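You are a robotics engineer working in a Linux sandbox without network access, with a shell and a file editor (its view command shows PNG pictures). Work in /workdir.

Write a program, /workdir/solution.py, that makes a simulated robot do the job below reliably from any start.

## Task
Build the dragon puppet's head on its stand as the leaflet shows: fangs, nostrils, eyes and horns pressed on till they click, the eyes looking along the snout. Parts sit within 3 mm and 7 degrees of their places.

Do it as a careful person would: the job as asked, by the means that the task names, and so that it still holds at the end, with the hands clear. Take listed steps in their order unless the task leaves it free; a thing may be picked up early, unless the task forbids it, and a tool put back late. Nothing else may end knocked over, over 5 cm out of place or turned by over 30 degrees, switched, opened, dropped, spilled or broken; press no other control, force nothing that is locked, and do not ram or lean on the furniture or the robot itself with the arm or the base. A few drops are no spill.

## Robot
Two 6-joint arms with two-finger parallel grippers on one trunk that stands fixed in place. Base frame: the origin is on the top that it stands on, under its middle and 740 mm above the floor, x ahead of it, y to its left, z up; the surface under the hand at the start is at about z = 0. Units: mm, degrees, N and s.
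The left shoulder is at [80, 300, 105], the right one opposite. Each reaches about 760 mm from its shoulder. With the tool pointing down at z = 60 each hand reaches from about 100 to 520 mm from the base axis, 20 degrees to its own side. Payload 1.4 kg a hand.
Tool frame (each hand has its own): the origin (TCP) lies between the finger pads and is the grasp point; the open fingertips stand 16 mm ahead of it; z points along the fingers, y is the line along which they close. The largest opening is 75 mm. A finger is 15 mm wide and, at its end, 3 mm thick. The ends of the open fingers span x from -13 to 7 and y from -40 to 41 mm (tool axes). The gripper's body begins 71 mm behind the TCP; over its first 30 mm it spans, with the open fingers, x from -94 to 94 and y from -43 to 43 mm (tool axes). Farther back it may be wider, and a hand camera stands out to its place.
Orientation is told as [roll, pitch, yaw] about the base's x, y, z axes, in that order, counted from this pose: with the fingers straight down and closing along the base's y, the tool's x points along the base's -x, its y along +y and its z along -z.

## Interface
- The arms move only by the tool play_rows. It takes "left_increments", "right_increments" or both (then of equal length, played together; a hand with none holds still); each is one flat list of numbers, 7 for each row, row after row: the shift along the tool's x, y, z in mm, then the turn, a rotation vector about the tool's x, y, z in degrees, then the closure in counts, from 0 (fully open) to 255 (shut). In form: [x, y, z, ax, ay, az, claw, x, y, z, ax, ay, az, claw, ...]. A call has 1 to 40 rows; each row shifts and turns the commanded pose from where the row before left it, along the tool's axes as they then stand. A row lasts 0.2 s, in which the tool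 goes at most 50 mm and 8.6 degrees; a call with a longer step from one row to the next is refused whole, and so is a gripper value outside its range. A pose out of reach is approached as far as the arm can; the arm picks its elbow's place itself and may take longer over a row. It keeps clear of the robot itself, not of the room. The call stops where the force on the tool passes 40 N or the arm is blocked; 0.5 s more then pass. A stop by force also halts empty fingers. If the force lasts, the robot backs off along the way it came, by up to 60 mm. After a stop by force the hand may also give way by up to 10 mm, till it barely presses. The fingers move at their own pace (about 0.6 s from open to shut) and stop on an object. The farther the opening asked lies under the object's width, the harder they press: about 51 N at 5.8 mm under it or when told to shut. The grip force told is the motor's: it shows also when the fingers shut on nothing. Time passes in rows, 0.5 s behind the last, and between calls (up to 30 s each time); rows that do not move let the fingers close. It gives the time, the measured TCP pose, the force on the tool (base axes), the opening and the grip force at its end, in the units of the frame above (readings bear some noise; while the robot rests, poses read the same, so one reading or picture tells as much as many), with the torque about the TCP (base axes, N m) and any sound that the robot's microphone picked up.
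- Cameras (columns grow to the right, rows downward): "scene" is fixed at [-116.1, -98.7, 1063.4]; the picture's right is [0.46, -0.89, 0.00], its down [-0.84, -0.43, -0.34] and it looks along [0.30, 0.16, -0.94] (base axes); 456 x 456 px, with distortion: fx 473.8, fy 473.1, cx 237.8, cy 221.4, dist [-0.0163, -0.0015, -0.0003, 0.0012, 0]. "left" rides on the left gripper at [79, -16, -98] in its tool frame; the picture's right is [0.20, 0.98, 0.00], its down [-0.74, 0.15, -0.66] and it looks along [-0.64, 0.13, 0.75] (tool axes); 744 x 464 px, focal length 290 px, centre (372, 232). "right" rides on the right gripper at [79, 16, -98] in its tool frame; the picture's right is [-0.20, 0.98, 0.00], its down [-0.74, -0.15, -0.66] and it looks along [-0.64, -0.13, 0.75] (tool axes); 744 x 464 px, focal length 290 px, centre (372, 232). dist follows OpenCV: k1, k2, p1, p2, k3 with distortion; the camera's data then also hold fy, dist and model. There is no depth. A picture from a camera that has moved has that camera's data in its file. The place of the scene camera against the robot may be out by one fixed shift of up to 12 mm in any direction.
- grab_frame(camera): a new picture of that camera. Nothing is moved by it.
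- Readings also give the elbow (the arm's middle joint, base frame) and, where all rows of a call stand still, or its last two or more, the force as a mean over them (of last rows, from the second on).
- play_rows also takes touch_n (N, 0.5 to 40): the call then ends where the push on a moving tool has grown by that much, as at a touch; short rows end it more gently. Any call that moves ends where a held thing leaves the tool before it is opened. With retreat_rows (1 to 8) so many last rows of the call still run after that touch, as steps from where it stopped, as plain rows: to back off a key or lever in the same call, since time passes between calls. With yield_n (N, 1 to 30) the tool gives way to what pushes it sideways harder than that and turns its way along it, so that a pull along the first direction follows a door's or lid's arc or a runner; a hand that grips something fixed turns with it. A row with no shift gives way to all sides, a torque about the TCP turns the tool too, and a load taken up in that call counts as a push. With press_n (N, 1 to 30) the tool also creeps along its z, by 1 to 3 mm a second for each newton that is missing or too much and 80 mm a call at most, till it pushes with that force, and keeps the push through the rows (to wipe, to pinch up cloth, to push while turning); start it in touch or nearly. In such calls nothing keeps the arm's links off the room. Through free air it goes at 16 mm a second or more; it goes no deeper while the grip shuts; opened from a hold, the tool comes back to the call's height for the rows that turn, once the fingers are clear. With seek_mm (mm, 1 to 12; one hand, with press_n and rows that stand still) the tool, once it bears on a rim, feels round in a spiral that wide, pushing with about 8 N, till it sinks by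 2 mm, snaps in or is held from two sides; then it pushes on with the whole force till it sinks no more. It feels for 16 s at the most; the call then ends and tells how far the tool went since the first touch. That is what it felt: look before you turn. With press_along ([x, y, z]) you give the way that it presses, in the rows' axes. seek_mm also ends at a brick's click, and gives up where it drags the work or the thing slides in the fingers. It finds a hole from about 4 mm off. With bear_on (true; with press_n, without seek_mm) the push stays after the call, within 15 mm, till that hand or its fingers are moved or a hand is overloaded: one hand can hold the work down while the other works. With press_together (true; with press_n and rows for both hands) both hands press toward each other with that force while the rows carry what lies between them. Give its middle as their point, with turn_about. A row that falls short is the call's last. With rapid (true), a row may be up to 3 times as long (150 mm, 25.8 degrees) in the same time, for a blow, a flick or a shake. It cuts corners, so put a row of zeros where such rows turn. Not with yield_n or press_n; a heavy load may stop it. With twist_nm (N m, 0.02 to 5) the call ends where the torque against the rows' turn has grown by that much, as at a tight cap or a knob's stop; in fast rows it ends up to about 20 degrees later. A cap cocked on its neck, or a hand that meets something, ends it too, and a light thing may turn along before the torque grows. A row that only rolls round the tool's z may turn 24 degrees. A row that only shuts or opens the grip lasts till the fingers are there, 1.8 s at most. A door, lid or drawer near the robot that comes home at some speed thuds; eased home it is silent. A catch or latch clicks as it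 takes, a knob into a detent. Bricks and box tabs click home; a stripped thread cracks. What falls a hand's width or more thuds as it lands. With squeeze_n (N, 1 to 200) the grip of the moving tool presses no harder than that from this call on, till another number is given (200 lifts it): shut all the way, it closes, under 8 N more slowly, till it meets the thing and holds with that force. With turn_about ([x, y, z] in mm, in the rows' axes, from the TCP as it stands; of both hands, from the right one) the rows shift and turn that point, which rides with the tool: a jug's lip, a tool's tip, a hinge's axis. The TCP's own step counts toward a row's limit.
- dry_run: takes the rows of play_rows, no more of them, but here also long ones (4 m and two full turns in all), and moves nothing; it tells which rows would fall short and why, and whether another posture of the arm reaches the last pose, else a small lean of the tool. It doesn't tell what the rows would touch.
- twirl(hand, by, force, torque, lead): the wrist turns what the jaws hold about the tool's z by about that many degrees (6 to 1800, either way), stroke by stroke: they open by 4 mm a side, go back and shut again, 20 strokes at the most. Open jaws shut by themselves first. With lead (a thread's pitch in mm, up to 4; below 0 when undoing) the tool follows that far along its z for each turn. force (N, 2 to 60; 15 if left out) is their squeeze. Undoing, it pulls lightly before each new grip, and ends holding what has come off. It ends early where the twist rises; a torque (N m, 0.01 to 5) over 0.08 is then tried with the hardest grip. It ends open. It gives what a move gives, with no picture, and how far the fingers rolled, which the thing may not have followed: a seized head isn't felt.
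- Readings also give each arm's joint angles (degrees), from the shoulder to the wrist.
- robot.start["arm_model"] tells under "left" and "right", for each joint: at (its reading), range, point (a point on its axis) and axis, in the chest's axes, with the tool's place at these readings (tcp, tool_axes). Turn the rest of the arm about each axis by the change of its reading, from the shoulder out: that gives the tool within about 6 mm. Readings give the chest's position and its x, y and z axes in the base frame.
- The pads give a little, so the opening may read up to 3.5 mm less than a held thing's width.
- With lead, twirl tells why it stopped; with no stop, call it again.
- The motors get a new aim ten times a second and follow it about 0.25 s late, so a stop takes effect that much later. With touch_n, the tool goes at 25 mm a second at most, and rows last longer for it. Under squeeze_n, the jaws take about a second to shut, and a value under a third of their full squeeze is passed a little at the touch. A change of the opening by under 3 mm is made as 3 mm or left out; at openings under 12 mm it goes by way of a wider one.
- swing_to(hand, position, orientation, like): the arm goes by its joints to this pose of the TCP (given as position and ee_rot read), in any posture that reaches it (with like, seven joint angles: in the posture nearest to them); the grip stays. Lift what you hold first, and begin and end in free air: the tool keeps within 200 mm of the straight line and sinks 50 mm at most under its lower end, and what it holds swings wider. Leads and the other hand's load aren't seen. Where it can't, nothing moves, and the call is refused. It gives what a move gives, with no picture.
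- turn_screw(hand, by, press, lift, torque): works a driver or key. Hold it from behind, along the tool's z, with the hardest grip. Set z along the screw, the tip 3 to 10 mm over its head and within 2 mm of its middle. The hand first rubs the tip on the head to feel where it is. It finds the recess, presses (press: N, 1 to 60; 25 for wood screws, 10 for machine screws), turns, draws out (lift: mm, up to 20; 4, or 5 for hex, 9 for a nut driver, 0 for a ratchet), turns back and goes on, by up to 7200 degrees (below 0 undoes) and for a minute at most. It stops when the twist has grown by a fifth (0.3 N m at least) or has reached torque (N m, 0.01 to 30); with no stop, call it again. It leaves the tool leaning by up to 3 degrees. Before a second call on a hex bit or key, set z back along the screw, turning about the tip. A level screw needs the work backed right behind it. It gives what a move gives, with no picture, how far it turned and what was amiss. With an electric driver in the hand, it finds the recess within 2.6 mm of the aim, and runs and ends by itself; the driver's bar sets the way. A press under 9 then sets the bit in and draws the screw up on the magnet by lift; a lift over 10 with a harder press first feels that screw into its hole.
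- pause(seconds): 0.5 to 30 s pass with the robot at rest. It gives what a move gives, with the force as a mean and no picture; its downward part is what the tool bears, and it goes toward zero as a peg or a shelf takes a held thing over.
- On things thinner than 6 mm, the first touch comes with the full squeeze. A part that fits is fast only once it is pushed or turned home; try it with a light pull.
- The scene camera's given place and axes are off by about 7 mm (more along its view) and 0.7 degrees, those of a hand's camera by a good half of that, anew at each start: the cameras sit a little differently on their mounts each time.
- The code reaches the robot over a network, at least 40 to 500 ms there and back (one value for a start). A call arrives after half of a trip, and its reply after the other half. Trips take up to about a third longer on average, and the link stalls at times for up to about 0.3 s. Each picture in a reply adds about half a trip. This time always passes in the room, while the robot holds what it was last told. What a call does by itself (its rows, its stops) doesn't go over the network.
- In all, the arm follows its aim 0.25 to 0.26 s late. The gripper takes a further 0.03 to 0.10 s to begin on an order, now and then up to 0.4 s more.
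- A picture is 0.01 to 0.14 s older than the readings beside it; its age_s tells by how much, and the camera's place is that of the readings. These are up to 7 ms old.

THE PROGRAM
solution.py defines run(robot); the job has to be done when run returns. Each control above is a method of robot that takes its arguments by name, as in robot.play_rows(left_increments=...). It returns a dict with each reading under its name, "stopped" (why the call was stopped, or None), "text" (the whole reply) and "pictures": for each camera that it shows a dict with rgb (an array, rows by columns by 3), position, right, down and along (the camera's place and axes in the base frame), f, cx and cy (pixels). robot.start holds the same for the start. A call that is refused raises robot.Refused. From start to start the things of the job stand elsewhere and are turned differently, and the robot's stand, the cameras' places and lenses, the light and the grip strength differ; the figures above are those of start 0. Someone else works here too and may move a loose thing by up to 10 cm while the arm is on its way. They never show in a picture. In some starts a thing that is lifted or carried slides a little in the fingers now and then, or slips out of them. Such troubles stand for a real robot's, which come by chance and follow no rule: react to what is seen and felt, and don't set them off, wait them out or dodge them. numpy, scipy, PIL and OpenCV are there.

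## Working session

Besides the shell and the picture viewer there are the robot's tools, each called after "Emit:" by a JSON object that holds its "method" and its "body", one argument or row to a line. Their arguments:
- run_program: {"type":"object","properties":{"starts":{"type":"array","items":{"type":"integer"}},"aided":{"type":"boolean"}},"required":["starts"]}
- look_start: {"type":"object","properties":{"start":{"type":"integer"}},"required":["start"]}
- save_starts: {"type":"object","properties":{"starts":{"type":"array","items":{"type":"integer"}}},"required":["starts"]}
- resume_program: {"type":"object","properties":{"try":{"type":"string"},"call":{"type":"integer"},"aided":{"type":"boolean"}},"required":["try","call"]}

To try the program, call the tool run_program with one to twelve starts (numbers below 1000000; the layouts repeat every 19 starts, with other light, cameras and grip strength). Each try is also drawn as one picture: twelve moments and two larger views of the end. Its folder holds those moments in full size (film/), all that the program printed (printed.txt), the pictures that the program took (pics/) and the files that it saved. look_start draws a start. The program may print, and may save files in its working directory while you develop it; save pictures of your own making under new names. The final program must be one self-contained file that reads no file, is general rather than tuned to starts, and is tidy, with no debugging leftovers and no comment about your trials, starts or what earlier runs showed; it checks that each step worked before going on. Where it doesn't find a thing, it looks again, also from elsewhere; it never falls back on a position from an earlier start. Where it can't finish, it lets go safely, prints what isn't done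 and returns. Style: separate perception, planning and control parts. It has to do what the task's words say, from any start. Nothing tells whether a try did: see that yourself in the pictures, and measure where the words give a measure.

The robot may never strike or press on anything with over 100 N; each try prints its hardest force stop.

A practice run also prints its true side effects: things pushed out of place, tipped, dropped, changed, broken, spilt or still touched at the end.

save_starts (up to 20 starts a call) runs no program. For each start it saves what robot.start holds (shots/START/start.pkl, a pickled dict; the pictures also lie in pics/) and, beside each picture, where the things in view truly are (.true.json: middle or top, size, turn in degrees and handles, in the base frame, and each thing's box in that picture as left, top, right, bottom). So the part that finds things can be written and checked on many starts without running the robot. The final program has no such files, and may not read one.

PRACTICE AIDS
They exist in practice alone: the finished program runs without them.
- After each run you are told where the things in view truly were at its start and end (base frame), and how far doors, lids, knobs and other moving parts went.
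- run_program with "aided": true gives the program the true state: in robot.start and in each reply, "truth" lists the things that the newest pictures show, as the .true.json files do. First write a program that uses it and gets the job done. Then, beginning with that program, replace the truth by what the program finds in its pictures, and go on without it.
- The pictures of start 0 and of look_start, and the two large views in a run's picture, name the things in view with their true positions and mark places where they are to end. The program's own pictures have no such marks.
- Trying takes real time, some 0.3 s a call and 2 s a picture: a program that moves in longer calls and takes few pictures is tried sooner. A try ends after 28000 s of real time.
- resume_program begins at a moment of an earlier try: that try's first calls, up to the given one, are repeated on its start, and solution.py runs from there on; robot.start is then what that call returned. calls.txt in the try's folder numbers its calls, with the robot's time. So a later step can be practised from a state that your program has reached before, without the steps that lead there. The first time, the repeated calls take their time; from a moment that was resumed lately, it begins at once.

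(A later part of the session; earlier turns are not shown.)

```bash
cd /workdir && cat src/e_world.py
```

```text
# ======================================================================
# Perception: what is known of the workplace
# ======================================================================

def camera_pose(picture):
    u, _, v = np.linalg.svd(np.stack([picture["right"], picture["down"], picture["along"]], 1))
    return pose(u @ v, picture["position"])


def read_pose(reply, side):
    rotation = Rotation.from_euler("xyz", reply[side + "_ee_rot"], degrees=True).as_matrix()
    return pose(rotation @ TOOL_DOWN, reply[side + "_position"])


def fixed(kind, shape, frame):
    return Body(kind, shape, Frame(frame))


def hand_bodies(tool, opening):
    return ([Body("finger", FINGERS[s], Frame(pose(None, s * opening / 2 * Y), parent=tool)) for s in (1, -1)]
            + [Body("arm", PALM, Frame(np.eye(4), parent=tool))])


def link_bodies(tool):
    points = tool.chain()[1]
    return [fixed("arm", shape, pose(turn_onto(Z, end - start), start))
            for shape, start, end in zip(LINKS, points[1:4], points[2:5])]


def arm_bodies(tool, opening):
    camera = Body("arm", CAMERA_BOX[tool.errors.side], Frame(np.eye(4), parent=tool))
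    return hand_bodies(tool, opening) + link_bodies(tool) + [camera]


def middle_tint(paint):
    return np.mean(PAINTS[paint][:2], 0)


def gains_against(cast):
    gains = np.exp([-cast[0], 0, -cast[1]]).astype(np.float32)
    return gains / gains.mean()


def find_mat(view):
    """The mat's pose from a picture that shows most of it."""
    def painted(points, paint):
        pixels, depth = view.project(points)
        return likeness(tint(view.colours(pixels)), paint) * view.frames(pixels, depth)

    cell = 4.0
    flat = grid(np.arange(0, 760, cell), np.arange(-800, 800, cell), [MAT_TOP])[:, :, 0]
    pixels, depth = view.project(flat)
    tints = tint(view.colours(pixels))[view.frames(pixels, depth)]
    blueness = np.where(tints[:, 2] > 3.3, tints[:, 1] - tints[:, 0], -1)
    view.image *= gains_against(np.median(tints[blueness >= np.percentile(blueness, 88)], 0)[:2] - middle_tint("blue"))
    blue = cv2.morphologyEx((painted(flat, "blue") > 0.5).astype(np.uint8), cv2.MORPH_OPEN, np.ones((9, 9)))
    if blue.sum() * cell ** 2 < 1.2 * MAT_HALF.prod():
        raise Trouble("the mat is not in sight")
    middle, best = flat[blue > 0].mean(0), []
    for yaw in range(-30, 31, 2):
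        points = middle + (flat - [380, 0, MAT_TOP]) @ turn(yaw * Z).T
        fit = cv2.blur(painted(points, "blue") - 0.5 * painted(points, "wood") - 0.05,
                       tuple(int(2 * half / cell) for half in MAT_HALF[::-1]))
        best.append((fit.max(), yaw, points[np.unravel_index(fit.argmax(), fit.shape)]))
    _, yaw, centre = max(best, key=lambda option: option[0])
    mat = Body("mat", SHAPES["mat"], Frame(pose(turn(yaw * Z), centre), Unknown([0.01, 0.01, 3, 20, 20, 0.01])))
    view.bodies = [mat]
    adjust([view], [mat], [mat.frame.error], (8, 5, 3))
    mat.frame = Frame(mat.pose(), Unknown([0.001, 0.001, 0.6, 8, 8, 0.001]))
    return mat


class Held:
    """A part between the fingers. They centre it and set it square, but leave it free to lie anywhere on the pads."""

    def __init__(self, kind, in_hand, grip):
        meant = inverse(grip.tools)
        pivot = grip.tools[:3, 3] + grip.tools[:3, :3] @ [0, 0, 9.0]
        if kind in SPUN and abs(grip.tools[2, 1]) < 0.5:
            square = turn_onto(in_hand[:3, 2], in_hand[:3, 2] * [1, 0, 1])
        else:
            square = np.eye(3) if kind == "eye" else turn_onto(in_hand[:3, :3] @ grip.tools[:3, 1], Y)
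        frame = turned_about(in_hand, square, apply(in_hand, pivot))
        if kind in TURNED:
            pivot = (EYE_MIDDLE if kind == "eye" else pivot * Z)
        self.nominal = shifted(frame, (apply(meant, pivot) - apply(frame, pivot)) * Y)
        self.kind, self.grip, self.pivot, self.carry, self.tries = kind, grip, pivot, None, 0
        self.error = Unknown([4.0 if kind == "eye" else 0.8, 4.0, 4.0 if kind == "eye" else 0.8, 1.5, 0.3, 1.5])

    def body(self, tool):
        return Body(self.kind, SHAPES[self.kind], Frame(self.nominal, self.error, self.pivot, tool))

    def in_hand(self):
        return Frame(self.nominal, self.error, self.pivot).local()


class World:
    """The things on the table and the arms' errors, as far as the pictures have told."""

    def __init__(self, start):
        self.errors = {side: ArmErrors(side, inverse(read_pose(start, side)) @ camera_pose(start["pictures"][side]))
                       for side in SIDES}
        self.gains = {camera: np.ones(3, np.float32) for camera in SIDES + ("scene",)}
        self.furniture = [fixed("table", SHAPES["table"], np.eye(4)), fixed("arm", MAST, np.eye(4))]
        self.pedestals = {side: fixed("arm", PEDESTAL, pose(None, arm_base(side) * [1, 1, 0])) for side in SIDES}
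        self.mat = self.stand = None
        self.landmarks, self.walls, self.blocks, self.unexplored, self.loose, self.built = [], [], [], [], [], []
        self.held, self.tools, self.trails = {side: None for side in SIDES}, {}, []

    def things(self):
        return self.furniture + self.landmarks + self.loose + self.built

    def ground(self, points):
        """The height of what things lie on at these points."""
        height = np.zeros(points.shape[:-1])
        for body in self.landmarks:
            if body.kind in ("mat", "rack"):
                local = apply(inverse(body.pose()), points)
                height[(np.abs(local[..., :2]) < body.shape.high[:2]).all(-1)] = MAT_TOP + max(body.shape.high[2], 0)
        return height

    def settling(self, body):
        """How far up a body has to go to lie on the ground, unless it stands on or in something."""
        depth = -afloat(body, self.ground)
        return depth if abs(depth) < 5 and body.shape.radius < 40 else 0.0

    def tool(self, arm):
        """The frame of an arm's tool. It stays the same while the arm rests, and keeps its errors over short moves."""
        last = self.tools.get(arm.side)
        if last is None or np.abs(last.joints - arm.joints).max() > 0.06:
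            kept = math.exp(-stretch(last.joints, arm.joints) / 150) if last else 0.0
            self.tools[arm.side] = ToolFrame(self.errors[arm.side], arm.joints, arm.headings,
                                             kept and kept * last.play.value, 0.13 - 0.07 * kept)
        return self.tools[arm.side]

    def space(self, side, other=None, without=()):
        """What an arm has to keep clear of, the other arm too if that is given."""
        bodies = self.things() + self.walls + self.blocks + self.unexplored + [self.pedestals[OTHER[side]]]
        if other is not None:
            bodies += self.arm_and_load(other)
        return Space(self.errors[side], [body for body in bodies if body not in without])

    def arm_and_load(self, arm):
        return arm_bodies(self.tool(arm), arm.opening) + self.loads(arm.side, self.tool(arm))

    def loads(self, side, tool):
        return [self.held[side].body(tool)] if self.held[side] else []

    def base(self, seat):
        return next(body for body in self.landmarks + self.built if body.kind == seat.base)

    def seat_pose(self, seat):
        return self.base(seat).pose() @ seat.pose

    def lying(self, kind):
        return [body for body in self.loose if body.kind == kind]

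    def on_seat(self, seat):
        return next((body for body in self.built if body.seat is seat), None)

    def holding_spots(self, seat):
        """Where the seat's base has to be held down while a part is pressed on, if that would tip it."""
        beyond = apply(inverse(self.stand.pose()), self.seat_pose(seat)[:3, 3])[0]
        return HOLDS[seat.base, np.sign(beyond)] if abs(beyond) > 66 and seat.kind != "pin" else []

    def take(self, side, body, held):
        self.loose, self.built = ([other for other in bodies if other is not body] for bodies in (self.loose, self.built))
        self.held[side] = held

    def lose(self, side, place):
        self.held[side] = None
        self.trails.append(place)

    def set_on(self, seat, goal):
        frame = Frame(goal, Unknown([1.0] * 6), SHAPES[seat.kind].centre, self.base(seat).frame)
        self.built.append(Body(seat.kind, SHAPES[seat.kind], frame))
        self.built[-1].seat = seat
        return self.built[-1]

    def check(self, body, views):
        """Looks how a part sits on its seat. One that sits wrong counts as loose again."""
        seat, base = body.seat, self.base(body.seat)
        body.frame.error = Unknown([3.0] * 3 + [2.0] * 3)
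        found = self.fit(views, [body, base])
        merit = agreement([outline for outline in found if outline.body is body])
        turned, moved = body.frame.error.value[:3], body.frame.error.value[3:]
        print("CHECK", seat.kind, round(merit, 2), turned.round(1), moved.round(1), base.frame.error.value.round(1))
        body.frame.error = Unknown([1.0] * 6)
        if not seat.clicks:
            body.home = merit > 0.25 and norm(moved) < 2.2 and norm(turned) < 5

    def review_built(self, views):
        """Forgets the small parts that the views no longer show on their seats."""
        found = self.fit(views, [body for body in self.built if body.kind in ("jaw", "skull")])
        small = [body for body in self.built if body.kind not in ("jaw", "skull")]
        found = [outline for view in views for outline in outlines(view, small, 2.5)]
        for body in small:
            own = [outline for outline in found if outline.body is body]
            print("FINAL", body.kind, sum(len(outline.trust) for outline in own), round(agreement(own), 2))
            if sum(len(outline.trust) for outline in own) > 60 and agreement(own) < 0.04:
                self.built.remove(body)
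                self.trails.append(body.centre())

    def review(self, body, views):
        """Recognises a loose part anew in near views, as whichever of its look-alikes suits them best."""
        self.loose.remove(body)
        witnesses, place = self.witnesses(views), body.centre() * [1, 1, 0] + self.ground(body.centre()[None])[0] * Z
        same = loose_body(body.kind, body.pose(), 8.0, 4.0)
        options = [rate(views, turn_gaze(views, same) if body.kind == "eye" else same, self.ground, (12, 8, 5, 3, 2))]
        if options[0].merit < 0.65:
            options += [recognise(witnesses, kind, place, self.ground, 8 + 0.4 * body.shape.radius)
                        for kind in next(kinds for kinds in LOOK_ALIKES if body.kind in kinds)]
        print("REVIEW", *[f"{o.kind}{o.merit * 100:.0f}/{o.pose()[2, 2]:.1f}{'' if o.sure else '?'}" for o in options if o])
        best = max(filter(None, options), key=lambda option: option.merit + 0.03 * (option is options[0]))
        if best.merit < 0.3:
            self.trails.append(place)
            raise Trouble(f"the {body.kind} is not where it was")
        if not self.missing()[best.kind] and self.lying(best.kind):
            mistaken = min(self.lying(best.kind), key=lambda other: other.merit)
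            self.loose.remove(mistaken)
            self.trails.append(mistaken.centre())
        self.loose.append(best)
        witnesses.add(best)
        self.fit(views, [best], (3, 2))
        return best

    def free_spots(self, kind, without, count):
        """Spots on the mat or before it with room round them for a kind, at an easy reach for one arm or both."""
        size = 0.6 * SHAPES[kind].radius
        spots = np.vstack([self.on_mat(15, size + 22).reshape(-1, 3),
                           self.cells(-215, -MAT_HALF[0] - size - 22, -400, 400, 15).reshape(-1, 3) * [1, 1, 0]])
        others = [body for body in self.things() + self.blocks if body is not without and body.kind not in ("table", "mat")]
        room = Space(None, others).distances(spots + 6 * Z, 200.0) - size
        strain = np.array([np.abs(norm((spots - arm_base(side))[:, :2]) - 330) for side in SIDES])
        weights = np.array([np.exp(np.minimum(room, 65) / 12 - (each / 90) ** 2 - 1.5 * (spots[:, 2] == 0)) * (room > 12) + 1e-30
                            for each in (*strain, strain.max(0))])
        return RANDOM.choice(spots, count, p=(weights / weights.sum(1, keepdims=True)).mean(0))

    def image(self, camera, picture):
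        return cv2.GaussianBlur(picture["rgb"].astype(np.float32), (0, 0), 0.6) * self.gains[camera]

    def scene_view(self, picture):
        lens = np.array([[picture["f"], 0, picture["cx"]], [0, picture["f"], picture["cy"]], [0, 0, 1]])
        image = cv2.undistort(self.image("scene", picture), lens, np.asarray(picture.get("dist", np.zeros(5))))
        return View(image, picture["f"], lens[:2, 2] - 0.5, Frame(camera_pose(picture)))

    def hand_view(self, picture, arm, other):
        errors, tool, far = self.errors[arm.side], self.tool(arm), self.tool(other)
        view = View(self.image(arm.side, picture), picture["f"], (picture["cx"] - 0.5, picture["cy"] - 0.5),
                    Frame(errors.mount, errors.seating, parent=tool), tool=tool)
        view.hand, view.plays = hand_bodies(tool, arm.opening), [tool.play, far.play]
        view.loads = self.loads(arm.side, tool) + self.loads(other.side, far)
        view.robot = (view.hand + link_bodies(tool)[:2] + arm_bodies(far, other.opening)
                      + list(self.pedestals.values()) + view.loads)
        view.bodies = self.things() + view.robot
        return view

    def fit(self, views, bodies, widths=(6, 4, 2.5, 2)):
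        """Fits the bodies and what the hands hold to the views. Tells for each kind how well the last view agrees."""
        bodies = list(dict.fromkeys(bodies + [load for view in views for load in view.loads]))
        unknowns = [body.frame.error for body in bodies] + [play for view in views for play in view.plays]
        return adjust(views, bodies, unknowns, widths)

    def cells(self, x0, x1, y0, y1, spacing):
        """A level grid over a part of the table, told from the mat's middle."""
        return apply(self.mat.pose(), grid(np.arange(x0, x1, spacing), np.arange(y0, y1, spacing), [0.0])[:, :, 0])

    def on_mat(self, spacing, border=0.0):
        x, y = MAT_HALF - border
        return self.cells(-x, x, -y, y, spacing)

    def on_table(self, spacing):
        return self.cells(TABLE_BEYOND[0], MAT_HALF[0] + 110, TABLE_BEYOND[2] + 20, TABLE_BEYOND[3] - 20, spacing) * [1, 1, 0]

    def round_about(self, place, spacing):
        span = np.arange(-135, 136, spacing)
        return grid(span + place[0], span + place[1], [0.0])[:, :, 0]

    def open_cells(self, cells):
        """Points just over those of the cells that are on the table and free of known things."""
        points = cells.reshape(-1, 3) + (self.ground(cells.reshape(-1, 3))[:, None] + 8) * Z
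        return points[Space(None, self.things() + self.walls + list(self.pedestals.values())).distances(points) > 4]

    def witnesses(self, views, without=()):
        for view in views:
            view.bodies = [body for body in self.things() + view.robot if body not in without]
        return Witnesses(views, [body for body in self.things() if body.kind in ("table", "mat", "rack")])

    def place_mat(self, picture):
        """Finds the mat. Till the hands' cameras have seen more, all round it counts as taken."""
        self.mat = find_mat(self.scene_view(picture))
        self.landmarks = [self.mat]
        x0, x1, y0, y1 = TABLE_BEYOND
        walls = [block(x1, x1 + 200, y0, y1, -50, 1200), block(x0, x1, y1, y1 + 200, -50, 1200),
                 block(x0, x1, y0 - 200, y0, -50, 1200)]
        self.walls = [Body("wall", Shape([Hull(points) for points in walls]), self.mat.frame)]
        board = pose(turn(25 * Y), [MAT_HALF[0] + 10, 0, -MAT_TOP])
        self.unexplored = [fixed("unknown", Shape([Hull(block(x0 + 70, x1, y0, y1, 0, 90))]), self.mat.pose()),
                           fixed("unknown", Shape([Hull(block(0, 200, y0, y1, 0, 600))]), self.mat.pose() @ board)]

    def balance(self, views):
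        """Takes out each camera's colour cast, going by the mat and the table."""
        for side in SIDES:
            witnesses = self.witnesses([view for view in views if view.tool.errors.side == side])
            bare = self.cells(-270, -180, -400, 400, 15) * [1, 1, 0]
            casts = [np.median(np.vstack([tints for _, tints, _ in witnesses.tints(cells.reshape(-1, 3))]), 0)[:2]
                     - middle_tint(paint) for cells, paint in ((self.on_mat(15, 35), "blue"), (bare, "wood"))]
            gains = gains_against(np.mean(casts, 0))
            self.gains[side] = self.gains[side] * gains
            for view in witnesses.views:
                view.image *= gains

    def calibrate(self, views, bodies, widths):
        """Fits the arms' errors and the bodies' places together."""
        fingers = [body for view in views for body in view.hand[:2]]
        unknowns = [unknown for errors in self.errors.values() for unknown in errors.unknowns]
        unknowns += [body.frame.error for body in bodies] + [view.tool.play for view in views]
        return agreement(adjust(views, bodies + fingers, unknowns, widths, most=160))

    def missing(self):
        """How many parts of each kind are not accounted for."""
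        known = self.loose + self.built + [grip for grip in self.held.values() if grip]
        return COUNTS - collections.Counter(part.kind for part in known)

    def search(self, views, cells):
        """Looks among the cells for the parts that are not accounted for."""
        witnesses, missing = self.witnesses(views), self.missing()
        for kinds in LOOK_ALIKES:
            self.loose += discover(witnesses, {kind: missing[kind] for kind in kinds}, cells, self.ground)

    def take_in(self, views):
        """Learns the arms' errors and what stands on the table from views all over it."""
        arms = self.errors.values()
        self.balance(views)
        adjust(views, [body for view in views for body in view.hand[:2]], [e.seating for e in arms], (12, 6, 3))
        adjust(views, [self.mat], [u for e in arms for u in (e.offsets, e.footing)] + [self.mat.frame.error],
               (45, 30, 20, 12, 8, 5), most=120)
        if self.calibrate(views, [self.mat], (4, 2.5)) < 0.3:
            raise Trouble("the hands' pictures do not agree with the mat")
        for view in views:
            view.tool.play.hold([0.02] * 6)
        self.landmarks, self.loose = [self.mat], []
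        leaflet = find_leaflet(self.witnesses(views).views, self.mat.pose())
        self.landmarks += [leaflet] if leaflet else []
        for kind in ("stand", "rack"):
            self.landmarks += discover(self.witnesses(views), {kind: 1}, self.on_mat(8) * [1, 1, 0], self.ground)
        self.stand = next((body for body in self.landmarks if body.kind == "stand"), None)
        if self.stand is None:
            raise Trouble("the stand is not in sight")
        if self.stand.pose()[1, 0] < 0:
            self.stand.frame = loose_body("stand", self.stand.pose() @ pose(turn(180 * Z))).frame
        self.search(views, self.on_table(5))
        sharp = [body for body in self.loose if body.merit > 0.45]
        self.calibrate(views, [self.mat, self.stand] + sharp, (3, 2))
        self.blocks = wooden_blocks(Witnesses(views, self.furniture[:1] + [self.mat]), self.on_mat(3, 5))
        self.unexplored = [] if leaflet else self.unexplored[1:]
```

```bash
cd /workdir && cat src/d_fitting.py
```

```text
# ======================================================================
# Perception: fitting outlines to the edges in pictures
# ======================================================================

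class Unknown:
    """Numbers to be estimated, with what is believed of them beforehand."""

    def __init__(self, spread, expected=0.0):
        spread = np.asarray(spread, float)
        self.weight = np.diag(spread ** -2.0)
        self.expected = expected + np.zeros(len(spread))
        self.value = self.expected.copy()
        self.covariance = np.diag(spread ** 2.0)

    def hold(self, loosening):
        """Takes the estimate as the belief from now on, less sure by the given spread."""
        self.expected = self.value.copy()
        self.weight = np.linalg.inv(self.covariance + np.diag(np.square(loosening)))


def twists(axes, points):
    """Motion (turn, shift of the origin) for one degree about each axis through its point."""
    return np.radians(np.vstack([axes.T, np.cross(points, axes).T]))


def slides(axes):
    return np.vstack([np.zeros((3, len(axes))), axes.T])


class Frame:
    """A pose that may ride on a parent, and may be off by an unknown turn about a pivot and a shift."""

    def __init__(self, nominal, error=None, pivot=(0, 0, 0), parent=None):
        self.nominal, self.error, self.parent = nominal, error, parent
        self.pivot = apply(nominal, pivot)

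    def local(self):
        if self.error is None:
            return self.nominal
        return shifted(turned_about(self.nominal, turn(self.error.value[:3]), self.pivot), self.error.value[3:])

    def pose(self):
        return self.local() if self.parent is None else self.parent.pose() @ self.local()

    def rates(self):
        """For each unknown, how the frame moves with it."""
        out = [] if self.parent is None else self.parent.rates()
        if self.error is not None:
            above = np.eye(4) if self.parent is None else self.parent.pose()
            axes = above[:3, :3].T
            pivot = apply(above, self.pivot + self.error.value[3:])
            out = out + [(self.error, np.hstack([twists(axes, pivot), slides(axes)]))]
        return out


class ArmErrors:
    """How an arm and its camera truly lie against their readings."""

    def __init__(self, side, mount):
        self.side, self.mount = side, mount
        self.offsets = Unknown([1.5, 1.5, 1.5, 4.0, 3.0, 6.0])
        self.footing = Unknown([1.0, 1.0, 0.01, 15.0, 15.0, 10.0])
        self.sag = Unknown([0.001, 0.02, 0.02, 0.08, 0.08, 0.001], [0, 0.04, 0.03, 0.25, 0.25, 0])
        self.slack = Unknown([0.05, 0.03, 0.001, 0.07, 0.07, 0.05], [0.11, 0.02, 0, 0.21, 0.2, 0.02])
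        self.flange = Unknown([0.7, 0.7, 0.7])
        self.seating = Unknown([0.4, 0.4, 0.4, 3.0, 3.0, 3.0])
        self.ground = Frame(np.eye(4), self.footing, arm_base(side))
        self.unknowns = [self.offsets, self.footing, self.sag, self.slack, self.flange, self.seating]

    def loading(self, joints, headings=0.0):
        """Each joint's load, and to which side of its backlash (-1 to 1) the load or its last move has put it."""
        load = weight_torques(self.side, joints)
        return load, np.tanh(load / 0.25 - headings * np.array([3.0, 1.0, 0.0, 0.2, 0.2, 2.0]))

    def bend(self, load, lean):
        return self.offsets.value + self.sag.value * load + self.slack.value * lean

    def chain(self, true_joints):
        ground = self.ground.pose()
        tool, points, axes = forward(self.side, true_joints)
        return ground @ tool @ pose(None, self.flange.value), apply(ground, points), axes @ ground[:3, :3].T

    def chain_at(self, joints):
        """Tool poses and joint places for readings of the joints."""
        return self.chain(joints + self.bend(*self.loading(joints)))

    def joints_for(self, tools, headings=0.0):
        """The readings at which the tool truly has these poses."""
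        true_joints = backward(self.side, inverse(self.ground.pose()) @ tools @ pose(None, -self.flange.value))
        return true_joints - self.bend(*self.loading(true_joints - self.offsets.value - self.sag.value * weight_torques(self.side, true_joints), headings))


class ToolFrame:
    """The true pose of a tool at one reading of its joints."""

    def __init__(self, errors, joints, headings, play=0.0, spread=0.08):
        self.errors, self.joints, self.headings = errors, joints, headings
        self.load, self.lean = errors.loading(joints, headings)
        self.play = Unknown([spread] * 6, play)
        self.cache = None, None

    def chain(self):
        joints = self.joints + self.errors.bend(self.load, self.lean) + self.play.value
        key = np.r_[joints, self.errors.footing.value, self.errors.flange.value].tobytes()
        if self.cache[0] != key:
            self.cache = key, self.errors.chain(joints)
        return self.cache[1]

    def pose(self):
        return self.chain()[0]

    def readings_for(self, tools):
        """The readings that take the tool from here through some nearby poses."""
        rough = self.errors.joints_for(tools, self.headings) - self.play.value
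        headings, out = self.headings, []
        for before, after in zip([self.joints, *rough], rough):
            headings = np.clip(headings + (after - before) / 0.12, -1, 1)
            out.append(headings)
        return self.errors.joints_for(tools, np.array(out)) - self.play.value

    def rates(self):
        tool, points, axes = self.chain()
        e, joint = self.errors, twists(axes, points)
        return e.ground.rates() + [(e.offsets, joint), (e.sag, joint * self.load), (e.slack, joint * self.lean),
                                   (e.flange, slides(tool[:3, :3].T)), (self.play, joint)]


class Body:
    """A shape at a place.

    A part also has the merit with which it was recognised, and tells whether its pose is sure,
    on which seat it sits and whether it is home there.
    """
    merit, sure, seat, home = 0.0, True, None, False

    def __init__(self, kind, shape, frame):
        self.kind, self.shape, self.frame = kind, shape, frame

    def pose(self):
        return self.frame.pose()

    def centre(self):
        return apply(self.pose(), self.shape.centre)


def tint(colour):
    """Redness and blueness against green, and brightness, all as logarithms."""
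    log = np.log(colour + 4.0)
    return np.stack([log[..., 0] - log[..., 1], log[..., 2] - log[..., 1], np.log(colour.mean(-1) + 4.0)], -1)


def likeness(tints, paint):
    """How much (0 to 1) tints look like a paint."""
    (red, blue), end, width, darkest, brightest = PAINTS[paint]
    a, b, light = tints[..., 0] - red, tints[..., 1] - blue, tints[..., 2]
    da, db = end[0] - red, end[1] - blue
    share = np.clip((a * da + b * db) / (da * da + db * db), 0, 1)
    beyond = np.maximum(0, np.maximum(math.log(darkest) - light, light - math.log(brightest + 4)))
    distance = ((a - share * da) ** 2 + (b - share * db) ** 2) / width ** 2 + (beyond / 0.3) ** 2
    return 1 / (1 + distance * distance * distance)


class View:
    """A picture with its camera's frame and the bodies that were there when it was taken."""

    def __init__(self, image, focal, middle, frame, bodies=(), tool=None):
        self.image, self.focal, self.middle = image, focal, np.asarray(middle, float)
        self.frame, self.bodies, self.tool = frame, list(bodies), tool
        self.size = np.array(image.shape[1::-1])

    def eye(self):
        return self.frame.pose()[:3, 3]

    def project(self, points, camera=None):
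        """Pixels and depths of points."""
        camera = self.frame.pose() if camera is None else camera
        local = (np.asarray(points, float) - camera[:3, 3]) @ camera[:3, :3]
        return self.focal * local[..., :2] / np.maximum(local[..., 2:], 1.0) + self.middle, local[..., 2]

    def rays(self, pixels):
        flat = (np.asarray(pixels, float) - self.middle) / self.focal
        return unit(np.concatenate([flat, np.ones_like(flat[..., :1])], -1) @ self.frame.pose()[:3, :3].T)

    def on_level(self, pixels, height):
        """Where the rays through pixels meet a height."""
        rays, eye = self.rays(pixels), self.eye()
        return eye + rays * ((height - eye[2]) / np.minimum(rays[..., 2:], -1e-3))

    def frames(self, pixels, depth, border=4):
        return (depth > 15) & (pixels >= border).all(-1) & (pixels < self.size - 1 - border).all(-1)

    def colours(self, pixels):
        shape = pixels.shape[:-1]
        if not pixels.size:
            return np.zeros(shape + (3,), np.float32)
        maps = pixels.reshape(-1, shape[-1], 2).astype(np.float32)
        return cv2.remap(self.image, maps, None, cv2.INTER_LINEAR, borderMode=cv2.BORDER_REPLICATE).reshape(shape + (3,))


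def hidden(eye, points, placed, skip=None, owners=None):
    """Which points cannot be seen from eye; placed lists (shape, pose). A point's own hull is passed over."""
    out = np.zeros(len(points), bool)
    lengths = norm(points - eye)
    rays = (points - eye) / lengths[:, None]

    def near(centre, radius):
        along = np.clip(rays @ (centre - eye), 0, lengths)
        return norm(eye + rays * along[:, None] - centre) < radius

    for index, (shape, frame) in enumerate(placed):
        close = near(apply(frame, shape.centre), shape.radius) & ~out
        if not close.any():
            continue
        back = inverse(frame)
        local, local_eye = apply(back, points), apply(back, eye)
        for number, hull in enumerate(shape.hulls):
            test = close & ~out
            if len(shape.hulls) > 1:
                test &= near(apply(frame, hull.centre), hull.radius)
            if index == skip:
                test &= owners != number
            if test.any():
                out[test] = hull.blocks(local_eye, local[test])
    return out


class Outline:
    """Points on the visible outline of a body in a view, and the picture's edges next to them."""

    def __init__(self, view, body, placed, spacing=3.0, most=260):
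        self.view, self.body = view, body
        camera, frame = view.frame.pose(), body.pose()
        eye = apply(inverse(frame), camera[:3, 3])
        features = body.shape.hulls + body.shape.marks
        pieces = [feature.outline(eye) + (number,) for number, feature in enumerate(features) if feature.paint]
        start, end, inside = (np.vstack([piece[k] for piece in pieces]) for k in range(3))
        owner = np.concatenate([np.full(len(piece[0]), piece[3]) for piece in pieces])
        sight = (start + end) / 2 - eye
        lengths = view.focal * norm(np.cross(end - start, sight)) / np.maximum((sight * sight).sum(1), 100.0)
        lengths = np.where(lengths > 120, np.sqrt(120 * lengths), lengths)
        total = np.cumsum(lengths)
        step = max(spacing, total[-1] / most) if len(total) else spacing
        along = np.arange(step / 2, total[-1] if len(total) else 0, step)
        edge = np.searchsorted(total, along)
        share = 1 - (total[edge] - along) / lengths[edge]
        start, end, inside, owner = start[edge], end[edge], inside[edge], owner[edge]
        local = start + (end - start) * share[:, None]
        outward = unit(np.cross(end - start, local - eye))
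        outward *= np.where(((local - inside) * outward).sum(1) < 0, -1, 1)[:, None]
        points, outward = apply(frame, local), outward @ frame[:3, :3].T
        pixels, depth = view.project(points, camera)
        keep = np.nonzero(view.frames(pixels, depth))[0]
        self.framed = len(keep)
        if len(keep):
            sight = camera[:3, 3] - points[keep]
            lifted = points[keep] + 1.2 * unit(sight)
            aside = outward[keep] * (1.6 * depth[keep] / view.focal)[:, None]
            own = next((k for k, (shape, other) in enumerate(placed)
                        if shape is body.shape and np.array_equal(other, frame)), None)
            on_mark = (owner[keep] >= len(body.shape.hulls))[:, None]
            covered = hidden(camera[:3, 3], np.vstack([lifted + aside * ~on_mark, lifted - aside * ~on_mark]),
                             placed, own, np.tile(owner[keep], 2))
            keep = keep[~covered.reshape(2, -1).any(0)]
        self.start, self.end, self.share = start[keep], end[keep], share[keep]
        self.local, self.owner, self.pixels = local[keep], owner[keep], pixels[keep]
        self.normals = unit((outward[keep] @ camera[:3, :3])[:, :2])
        self.paints = np.array([feature.paint or "" for feature in features])[self.owner]
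        self.offsets, self.trust = np.zeros(len(keep)), np.zeros(len(keep))

    def search(self, width):
        """Finds, across the outline, the likeliest edge that has the body's paint on its inner side."""
        if not len(self.local):
            return self
        grain = 0.5 if width < 7 else 1.0
        steps = np.arange(-math.ceil(width) - 3, math.ceil(width) + 3.01, grain)
        lines = self.pixels[:, None] + self.normals[:, None] * steps[:, None]
        along = (self.normals @ [[0, 1], [-1, 0]])[:, None] * 0.8
        colour = sum(self.view.colours(lines + k * along) for k in (-1, 0, 1)) / 3
        one, two = int(1 / grain), int(2 / grain)
        change = np.zeros_like(colour)
        change[:, one:-one] = colour[:, 2 * one:] - colour[:, :-2 * one]
        grey = change.mean(-1, keepdims=True)
        strength = np.sqrt(0.7 * grey[..., 0] ** 2 + ((change - grey) ** 2).sum(-1))
        tints, like = tint(colour), np.zeros(strength.shape)
        for paint in set(self.paints):
            like[self.paints == paint] = likeness(tints[self.paints == paint], paint)
        # In the shade, white takes on the tint of the table.
        like[self.paints == "white"] += 0.5 * likeness(tints[self.paints == "white"], "shaded")
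        core = slice(two, -two)
        inner = np.minimum(np.maximum(like[:, :-2 * two], like[:, two - one:-two - one] * 0.5), 1)
        outer = np.minimum(like[:, 2 * two:], 1)
        contrast = strength[:, core] / (colour[:, core].mean(-1) + 40)
        peak = ((strength[:, core] >= strength[:, two - 1:-two - 1])
                & (strength[:, core] > strength[:, two + 1:len(steps) - two + 1]))
        quality = peak * inner * (1 - 0.6 * outer) * contrast ** 2 / (contrast ** 2 + 0.1 ** 2)
        best = (quality * np.exp(-0.5 * (steps[core] / (0.7 * width)) ** 2)).argmax(1)
        rows = np.arange(len(best))
        low, mid, high = (strength[rows, best + two + k * one] for k in (-1, 0, 1))
        self.offsets = steps[best + two] + np.clip(0.5 * (low - high) / np.minimum(low - 2 * mid + high, -1e-6), -0.6, 0.6)
        self.trust = np.where(quality[rows, best] > 0.12, quality[rows, best], 0)
        self.targets = self.pixels + self.normals * self.offsets[:, None]
        return self

    def misfit(self):
        """How far the outline lies beyond the edges (pixels), and how that grows as the body moves."""
        camera = self.view.frame.pose()
        points = apply(self.body.pose(), self.local)
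        pixels, depth = self.view.project(points, camera)
        flat = (pixels - self.view.middle) / self.view.focal
        pull = np.c_[self.normals, -(self.normals * flat).sum(1)] * (self.view.focal / np.maximum(depth, 1))[:, None]
        pull = pull @ camera[:3, :3].T
        return ((pixels - self.targets) * self.normals).sum(1), np.c_[np.cross(points, pull), pull]

    def agreeing(self, within=1.2):
        return (self.trust > 0) & (np.abs(self.offsets) < within)


def outlines(view, bodies, width, **options):
    """The searched outlines of those bodies that show in the view."""
    placed = [(body.shape, body.pose()) for body in view.bodies]
    camera, out = view.frame.pose(), []
    for body in bodies:
        if body not in view.bodies:
            continue
        local = apply(inverse(camera), body.centre())
        if (np.abs(local[:2]) - 1.6 * body.shape.radius < local[2] * view.size / view.focal * 0.55).all():
            outline = Outline(view, body, placed, **options)
            if len(outline.local):
                out.append(outline.search(width))
    return out


class Equations:
    """Normal equations of a least-squares step in some unknowns."""

    def __init__(self, unknowns):
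        self.unknowns = list({id(unknown): unknown for unknown in unknowns}.values())
        ends = np.cumsum([0] + [len(unknown.value) for unknown in self.unknowns])
        self.slots = {id(u): slice(a, b) for u, a, b in zip(self.unknowns, ends, ends[1:])}
        self.matrix, self.gradient = np.zeros((ends[-1], ends[-1])), np.zeros(ends[-1])
        for unknown in self.unknowns:
            slot = self.slots[id(unknown)]
            self.matrix[slot, slot] = unknown.weight
            self.gradient[slot] = unknown.weight @ (unknown.value - unknown.expected)

    def motion(self, frame):
        out = np.zeros((6, len(self.gradient)))
        for unknown, rate in frame.rates():
            if id(unknown) in self.slots:
                out[:, self.slots[id(unknown)]] += rate
        return out

    def add(self, misfit, rows, weights, motion):
        used = np.nonzero(np.abs(motion).max(0) > 1e-9)[0]
        motion, weighted = motion[:, used], rows.T * weights
        self.matrix[np.ix_(used, used)] += motion.T @ (weighted @ rows) @ motion
        self.gradient[used] += motion.T @ (weighted @ misfit)

    def solve(self):
        covariance = np.linalg.inv(self.matrix)
        step = -covariance @ self.gradient
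        for unknown in self.unknowns:
            slot = self.slots[id(unknown)]
            unknown.value = unknown.value + step[slot]
            unknown.covariance = covariance[slot, slot]


def edge_weights(outline, misfit, scale):
    """Weights of an outline's edges. Their errors are alike, so many count for less than their number."""
    weights = outline.trust / (1 + (misfit / scale) ** 2) ** 2
    return weights / (0.35 ** 2 + 0.1 * scale ** 2) / (1 + weights.sum() / 60)


def adjust(views, bodies, unknowns, widths=(6, 4, 2.5, 2), **options):
    """Moves the unknowns till the outlines of the bodies lie on the edges of the views."""
    found = []
    for width in widths:
        found = [outline for view in views for outline in outlines(view, bodies, width, **options)]
        for scale in (width, 0.6 * width, 0.4 * width):
            equations = Equations(unknowns)
            cameras = {id(view): equations.motion(view.frame) for view in views}
            for outline in found:
                misfit, rows = outline.misfit()
                motion = equations.motion(outline.body.frame) - cameras[id(outline.view)]
                equations.add(misfit, rows, edge_weights(outline, misfit, scale), motion)
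            equations.solve()
    for outline in found:
        outline.offsets = -outline.misfit()[0]
    return found


def gone(found, view, body):
    """Whether a view that should show a body shows nothing of it."""
    own = [outline for outline in found if outline.view is view and outline.body is body]
    return sum(len(outline.trust) for outline in own) > 15 and agreement(own) < 0.04


def agreement(found):
    """The share of the outlines that lies on edges of the right paint."""
    return sum((o.trust * o.agreeing()).sum() for o in found) / (2 + sum(len(o.trust) for o in found))
```

```bash
cd /workdir && cat src/c_kit.py
```

```text
# Paints: a line of tints (redness, blueness) from end to end, its width, the darkest and the brightest.
PAINTS = {
    "black": ((0.02, -0.02), (0.25, -0.33), 0.13, 4, 90),
    "blue": ((-0.22, 0.29), (-0.08, 0.17), 0.10, 12, 160),
    "brass": ((0.25, -0.68), (0.32, -1.50), 0.13, 12, 255),
    "green": ((-0.24, -0.35), (-0.55, -0.80), 0.16, 12, 255),
    "iris": ((0.26, -0.70), (0.35, -1.80), 0.15, 25, 255),
    "lime": ((-0.06, -0.50), (-0.05, -1.30), 0.13, 20, 255),
    "olive": ((-0.03, -0.48), (-0.05, -1.10), 0.12, 20, 255),
    "orange": ((0.56, -0.70), (0.72, -1.20), 0.15, 20, 255),
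    "peg": ((0.18, -0.30), (0.32, -0.55), 0.17, 30, 255),
    "pink": ((0.45, 0.00), (0.70, -0.03), 0.11, 30, 255),
    "purple": ((0.34, 0.15), (0.46, 0.66), 0.16, 15, 255),
    "red": ((0.80, -0.06), (1.40, -0.07), 0.18, 15, 255),
    "scarlet": ((0.80, -0.42), (1.30, -0.22), 0.22, 15, 255),
    "shaded": ((0.19, -0.30), (0.32, -0.56), 0.09, 30, 150),
    "slate": ((-0.01, 0.04), (0.12, -0.15), 0.08, 15, 130),
    "steel": ((0.00, 0.00), (0.12, -0.15), 0.09, 40, 255),
    "white": ((-0.02, 0.02), (0.13, -0.19), 0.08, 55, 255),
    "wood": ((0.16, -0.29), (0.31, -0.54), 0.09, 25, 255),
    "yellow": ((0.17, -0.68), (0.30, -1.30), 0.13, 20, 255),
}

MAT_TOP, MAT_HALF = 9.0, np.array([146.7, 426.6])
TABLE_BEYOND = (-300.0, 420.0, -645.0, 590.0)
POST_TOP, JAW_FLOOR, JAW_TOP, SNOUT_TOP, SKULL_TOP = 55.3, 18.3, 38.2, 39.0, 57.1
FANG_PEGS = [(x, y) for y in (-16.5, 16.5) for x in (55.6, 95.6)]
TONGUE_PEGS = [(27.7, 0.0), (82.7, 0.0)]
NOSTRIL_PEGS = [(105.6, -12.5), (105.6, 12.5)]
EYE_PEGS = [(-0.3, -15.0), (-0.3, 15.0)]
HORN_PEGS = [(-39.3, -17.0), (-39.3, 17.0)]
EYE_MIDDLE, GAZE = 14.6 * Z, turn(-15 * Y) @ X


def pegs(places, floor, height):
    profile = [(2.4, floor), (2.4, floor + height - 0.8), (1.8, floor + height)]
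    return [Hull(lathe(profile, x, y, 16), "peg") for x, y in places]


def hole(outline, z, paint):
    return Mark(level(outline[::-1], z), Z, paint)


def bore(paint):
    return facing_mark(circle(2.7, count=16)[::-1], [0, 0, 0], -Z, paint)


def mirrored(half):
    return half + [(-x, z) for x, z in half[-2::-1]]


def plate(half, paint, cores):
    """An upright 4 mm plate, from one half of its outline and the convex pieces that fill it."""
    x, z = np.array(mirrored(half), float).T
    faces = [Mark(np.c_[-s * x, np.full(len(x), 2.0 * s), z], s * Y, paint, closed=False) for s in (1, -1)]
    return Shape([Hull([(x, y, z) for x, z in mirrored(core) for y in (-2, 2)]) for core in cores], faces)


def stand_shape():
    posts = [Hull(lathe([(13.9, 14.2), (13.9, POST_TOP)], x), "wood") for x in (-60, 60)]
    pins = [Hull(lathe([(3.9, POST_TOP), (3.9, 64), (3.1, 65)], x), "steel") for x in (-60, 60)]
    return Shape([Hull(slab(-99.9, 99.9, 44.9, 0, 14.2, 15.2, 15.2, 2.2, 2.2), "slate")] + posts + pins)


def jaw_shape():
    hulls = [Hull(slab(-120, 119.9, 26.0, 0, JAW_FLOOR, 8.5, 18.2, 3.9, 3.3), "olive"),
             Hull(slab(-120, 7.6, 25.9, 15.8, JAW_TOP, 5.9, 5.9, 0.3, 0.8), "green")]
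    mouth = level(np.roll(rounded(0, 111.7, 22.5, 1, 14.1), -14, 0), JAW_FLOOR)[6:-6]
    marks = [Mark(mouth, Z, "pink", closed=False), hole(rectangle(-111.8, -78.4, -15.3, 15.3), JAW_TOP, "green")]
    marks += [facing_mark(circle(3.2, count=16)[::-1], [-95.2, s * 25.9, 28.2], s * Y, "green") for s in (1, -1)]
    return Shape(hulls + pegs(FANG_PEGS, JAW_FLOOR, 5.6) + pegs(TONGUE_PEGS, JAW_FLOOR, 7.6), marks)


def skull_shape():
    hulls = [Hull(slab(-124.2, 18.4, 28.0, 17.6, SKULL_TOP, 8.5, 8.5, 3.2, 4.4), "green"),
             Hull(slab(0, 123.8, 25.2, 17.2, SNOUT_TOP, 4, 19.1, 2.8, 2.2), "green"),
             Hull(block(-116.3, -83.7, -14.9, 14.9, 0, 18), "wood")]
    hulls += [Hull([(x, y, z) for x, z in ((14, low), (28 - 0.7 * (low - 39), low), (28 - 0.7 * (high - 39), high), (14, high))
                    for y in (-19, 19)]) for low, high in ((39, 42), (42, 46), (46, 50), (50, 56))]
    hulls += pegs(NOSTRIL_PEGS, SNOUT_TOP, 7.0) + pegs(EYE_PEGS + HORN_PEGS, SKULL_TOP, 6.8)
    slots = [rectangle(-113.5, -109.1, -18.2, 18.2)] + [rectangle(-84.8, -63.8, y - 2.2, y + 2.2) for y in (-18, 18)]
    marks = [hole(rectangle(31.3, 88.3, -2.1, 2.1), SNOUT_TOP, "green")] + [hole(s, SKULL_TOP, "green") for s in slots]
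    return Shape(hulls, marks)


def eye_shape():
    ball = [(11.9 * math.sin(a), 14.6 - 11.9 * math.cos(a)) for a in np.radians(np.linspace(45, 175, 12))]
    marks = [bore("white"), facing_mark(circle(7.0), EYE_MIDDLE + 9.6 * GAZE, GAZE, "iris"),
             facing_mark(circle(4.1)[::-1], EYE_MIDDLE + 11.7 * GAZE, GAZE, "iris")]
    return Shape([Hull(lathe(ball), "white"), Hull(lathe([(9.5, 0), (9.5, 7)]), "white")], marks)


def frill_shape():
    spikes = [((46.3, 58.2)[k % 2] * math.cos(k * math.pi / 14), 13.2 + (46.3, 58.2)[k % 2] * math.sin(k * math.pi / 14))
              for k in range(1, 8)]
    return plate([(17.9, 0), (17.9, 11.8)] + spikes, "scarlet",
                 [[(17, 0), (17, 20), (0, 21)], [(17, 13), (54, 26), (43, 48), (24, 63), (0, 68)]])


def finger_shape(s):
    tip = np.vstack([block(-4.9, 6.6, -0.2 * s, 2.6 * s, 13.7, 13.7), block(-33.4, 6.7, 0.6 * s, 8.2 * s, -18, -18)])
    middle = np.vstack([block(-36, 8.5, -0.5 * s, 10 * s, -16, -16), block(-60, 8.5, -0.5 * s, 20 * s, -41, -41)])
    root = np.vstack([block(-60, 8.5, 0, 20 * s, -41, -41), block(-94, 8.5, -2 * s, 28 * s, -52, -71)])
    return Shape([Hull(tip, "black"), Hull(middle), Hull(root)])


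EAR_OUTLINE = [(10, 0), (10, 9), (13.9, 23.9), (9, 37.7), (0, 47.7)]
SHAPES = {
    "table": Shape([Hull(block(-400, 1000, -1200, 1200, -100, 0))]),
    "mat": Shape([Hull(block(-MAT_HALF[0] - 3, MAT_HALF[0] + 3, -MAT_HALF[1] - 3, MAT_HALF[1] + 3, -9, -0.1))],
                 [Mark(level(rectangle(-MAT_HALF[0], MAT_HALF[0], -MAT_HALF[1], MAT_HALF[1]), 0.0), Z, "blue")]),
    "stand": stand_shape(),
    "rack": Shape([Hull(block(-99.8, 99.8, -42.2, 42.2, 0, 11.9), "wood")]),
    "leaflet": Shape([Hull(block(0, 3, -210, 210, 2, 299), "white"), Hull(block(3, 40, -190, 190, 20, 280))]),
    "jaw": jaw_shape(),
    "skull": skull_shape(),
    "tongue": Shape([Hull(slab(-61.7, 61.7, 7.9, 0, 9.1, 2, 7.4, 0.6, 0.6), "red")],
                    [hole(circle(2.7, x, count=16), 9.1, "red") for x in (-48.3, 6.7)]),
    "fang": Shape([Hull(lathe([(6, 0), (6, 9), (4.4, 13.1), (1.2, 17.9)]), "white")], [bore("white")]),
    "pin": Shape([Hull(lathe([(7.9, 46.8), (7.9, 61.7), (7.1, 62.5)]), "yellow"),
                  Hull(lathe([(1.5, 0), (2.5, 1.5), (2.5, 46.8)]), "brass")]),
    "crest": plate([(28, 0), (28, 21.7), (18.7, 32.7), (9.3, 21.7), (0, 37.6)], "orange",
                   [[(27.5, 0), (27.5, 21), (0, 21.5)], [(5, 20), (0, 36)]]),
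    "nostril": Shape([Hull(lathe([(7.5, 0), (7.9, 3.8), (7.9, 8.8), (5.9, 12)]), "lime")],
                     [hole(circle(3.7), 12.0, "lime"), bore("lime")]),
    "eye": eye_shape(),
    "ear": plate(EAR_OUTLINE, "purple", [[(0.95 * x, 0.98 * z) for x, z in EAR_OUTLINE]]),
    "horn": Shape([Hull(lathe([(8, 0), (8, 15.6), (5.9, 30.5), (1.5, 51.8)]), "yellow")], [bore("yellow")]),
    "frill": frill_shape(),
}

FINGERS = {s: finger_shape(s) for s in (1, -1)}
PALM = Shape([Hull(block(-94, 7, -44, 44, -88, -68)), Hull(lathe([(30, -150), (30, -88)], -TCP_OFFSET, count=12)),
              Hull(block(-93, -70, -20, 20, -112, -88))])
CAMERA_BOX = {side: Shape([Hull(block(72, 101, y - 14, y + 14, -124, -95)), Hull(block(-15, 75, -17, 17, -126, -112))])
              for side, y in (("left", -16), ("right", 16))}
LINKS = [Shape([Hull(lathe([(radius, -radius), (radius, length + radius)], count=10))])
         for radius, length in ((50, UPPER_ARM), (42, FOREARM), (48, WRIST))]
MAST = Shape([Hull(lathe([(52, 0), (52, 1000)], count=12))])
PEDESTAL = Shape([Hull(lathe([(56, 0), (56, 150)], count=12)), Hull(block(-40, 40, -105, 105, 0, 6))])
FINGERTIP, FULL_OPENING = 15.4, 75.0


def leaning(*angles):
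    """Own directions that point up when a thing is tipped about its y axis by these angles."""
    return [turn(angle * Y) @ Z for angle in angles]


def rolled(*angles):
    return [turn(angle * X) @ Z for angle in angles]


# How a kind is looked for: the paints of its bulk, its own directions that may point up, the heights
# over the ground at which it may lie, and heights at which its paint then shows.
Looks = collections.namedtuple("Looks", "paints ups lifts levels")
LOOKS = {
    "stand": Looks(("slate",), [Z], [0], [10]),
    "rack": Looks(("wood",), [Z], [0], [8]),
    "skull": Looks(("green",), rolled(*range(0, 360, 18)) + leaning(-5), [0, 8], [20, 35]),
    "jaw": Looks(("green", "olive", "pink"), rolled(0, 20, -20, 90, -90, 180), [0, 7], [10, 25]),
    "tongue": Looks(("red",), rolled(0, 90), [0], [5, 12]),
    "frill": Looks(("scarlet",), rolled(0, 90), [0, -9], [2, 20]),
    "crest": Looks(("orange",), rolled(0, 90), [0, -9], [2, 8]),
    "ear": Looks(("purple",), rolled(0, 90), [0, -9], [2, 14]),
    "pin": Looks(("yellow", "brass"), leaning(83, 90, 180), [0, 6], [8, 14]),
    "horn": Looks(("yellow",), leaning(0, 90, 98), [0], [7, 14]),
    "eye": Looks(("white", "iris"), leaning(0, 70, 100, 135, 180), [0], [13]),
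    "nostril": Looks(("lime",), leaning(0, 90, 180), [0], [6]),
    "fang": Looks(("white",), leaning(0, 90, 112), [0], [6]),
}
PLATES = ("crest", "ear", "frill")
SPUN = ("fang", "pin", "nostril", "horn")
TURNED = SPUN + ("eye",)
LOOK_ALIKES = (("skull",), ("jaw",), ("tongue",), ("frill",), ("crest",), ("ear",), ("pin", "horn"), ("nostril",),
               ("eye", "fang"))

# Where a part belongs: on which base, at which pose on it, how deep it goes in, and whether it has to click.
Seat = collections.namedtuple("Seat", "kind base pose depth clicks")
SEATS = [
    Seat("jaw", "stand", pose(None, [-7.6, 0, POST_TOP]), 9.7, False),
    Seat("tongue", "jaw", pose(None, [76.0, 0, JAW_FLOOR]), 7.6, False),
    *(Seat("fang", "jaw", pose(None, [x, y, JAW_FLOOR]), 5.6, True) for x, y in FANG_PEGS),
    Seat("skull", "jaw", pose(None, [5.0, 0, 21.0]), 17.2, False),
    Seat("pin", "jaw", pose(turn(-90 * X), [-95.2, -20.9, 28.2]), 46.8, False),
    Seat("crest", "skull", pose(None, [59.8, 0, SNOUT_TOP - 9]), 9.0, False),
    *(Seat("nostril", "skull", pose(None, [x, y, SNOUT_TOP]), 7.0, True) for x, y in NOSTRIL_PEGS),
    *(Seat("eye", "skull", pose(None, [x, y, SKULL_TOP]), 6.8, True) for x, y in EYE_PEGS),
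    *(Seat("ear", "skull", pose(None, [-74.3, y, SKULL_TOP - 9]), 9.0, False) for y in (-18, 18)),
    *(Seat("horn", "skull", pose(None, [x, y, SKULL_TOP]), 6.8, True) for x, y in HORN_PEGS),
    Seat("frill", "skull", pose(turn(90 * Z), [-111.3, 0, SKULL_TOP - 9]), 9.0, False),
]
COUNTS = collections.Counter(seat.kind for seat in SEATS)


def patch(x, y, z):
    """Points 2 mm apart or less over the given spans (or single values)."""
    spans = [np.linspace(*span, int(abs(span[1] - span[0]) / 2) + 2) if np.ndim(span) else [span] for span in (x, y, z)]
    return np.array(list(itertools.product(*spans)))


# Where a part may be gripped: along which of its axes the fingers close, its width
# there, the points midway between the pads, how many of them make a firm grip, and what speaks against the place.
Zone = collections.namedtuple("Zone", "across width points enough drawback")
ZONES = {
    "jaw": [Zone(Y, 52.0, patch((-45, 5), 0, (4, 36)), 110, 0), Zone(Y, 52.0, patch((-110, 0), 0, (4, 36)), 110, 1),
            Zone(Z, 38.2, patch((-70, 3), (-21, 21), 19.1), 90, 0.5)],
    "skull": [Zone(Y, 56.0, patch((-75, -15), 0, (22, 52)), 110, 0), Zone(Y, 56.0, patch((-115, 10), 0, (22, 52)), 110, 1),
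              Zone(Z, 39.7, patch((-80, -5), (-23, 23), 37.2), 90, 0.5), Zone(Z, 21.8, patch((35, 95), (-22, 22), 28.1), 90, 1)],
    "tongue": [Zone(Y, 15.8, patch((-32, -8), 0, (1, 8)), 22, 0), Zone(Y, 15.8, patch((-58, 50), 0, (1, 8)), 22, 1.5),
               Zone(Z, 9.1, patch((-55, 50), (-7, 7), 4.55), 30, 1)],
    "fang": [Zone(Y, 12.0, patch(0, 0, (0.5, 9)), 4, 0), Zone(Z, 17.9, patch((-0.5, 0.5), (-0.5, 0.5), 9), 4, 3)],
    "pin": [Zone(Y, 15.8, patch(0, 0, (47.5, 61.5)), 5, 0), Zone(Y, 5.0, patch(0, 0, (8, 44)), 6, 1),
            Zone(Z, 62.5, patch((-0.5, 0.5), (-0.5, 0.5), 31.2), 4, 4)],
    "nostril": [Zone(Y, 15.8, patch(0, 0, (2.5, 8.8)), 4, 0), Zone(Z, 12.0, patch((-3, 3), (-3, 3), 6), 18, 1.5)],
    "eye": [Zone(Y, 23.8, patch(0, 0, (10.6, 18.6)), 6, 0)],
    "horn": [Zone(Y, 16.0, patch(0, 0, (1, 15.6)), 5.5, 0)],
    "crest": [Zone(Y, 4.0, np.vstack([patch((-14, 14), 0, (11, 21)), patch((-3, 3), 0, (23, 31))]), 45, 0),
              Zone(Y, 4.0, np.vstack([patch((-27, 27), 0, (1, 21)), patch((16, 22), 0, (23, 27)), patch((-22, -16), 0, (23, 27))]), 45, 0.7),
              Zone(X, 56.0, patch(0, (-1, 1), (1, 21)), 9, 1)],
    "ear": [Zone(Y, 4.0, patch((-8, 8), 0, (16, 38)), 50, 0), Zone(X, 27.8, patch(0, (-1, 1), (21, 27)), 8, 1)],
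    "frill": [Zone(Y, 4.0, patch((-14, 14), 0, (25, 57)), 70, 0), Zone(Y, 4.0, patch((-42, 42), 0, (15, 39)), 70, 1),
              Zone(X, 35.8, patch(0, (-1, 1), (1, 9)), 10, 1)],
}


# The height in a part that comes level with the face of its seat.
SHOULDERS = {"tongue": 0, "fang": 0, "pin": 46.8, "nostril": 0, "eye": 0, "horn": 0, "crest": 9, "ear": 9, "frill": 9}

# Where a hand may hold a base down while a part is pressed on beyond the stand's front post, or its rear one.
HOLDS = {("jaw", 1): patch((-68, -35), (-3, 3), JAW_TOP), ("jaw", -1): patch((-20, 0), (-3, 3), JAW_TOP),
         ("skull", 1): patch((-95, -50), (-2, 2), SKULL_TOP),
         ("skull", -1): np.vstack([patch((40, 70), y, SNOUT_TOP) for y in (-13, 13)])}

# The directions that point up when a kind is put down, each with how far askew (degrees) it still falls into place.
RESTS = {"jaw": [(Z, 0)], "skull": [(*leaning(-4.6), 0)], "tongue": [(Z, 0)], "pin": [(*leaning(84), 20)],
         "fang": [(Z, 26), (Z, 26), (X, 14)], "nostril": [(Z, 30), (Z, 30), (X, 16)],
         "eye": [(Z, 20), (Z, 20), (*leaning(80), 20)], "horn": [(Z, 16), (Z, 16), (*leaning(98), 20)],
         "crest": [(Z, 0), (Y, 0)], "ear": [(Y, 0)], "frill": [(Y, 0)]}


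def sameness(kind):
    """The half turns that leave a kind as it was."""
    if kind == "tongue":
        return [np.eye(4), turned_about(np.eye(4), turn(180 * X), SHAPES[kind].centre)]
    return [np.eye(4), pose(turn(180 * Z))] if kind in PLATES + ("stand", "rack") else [np.eye(4)]
```

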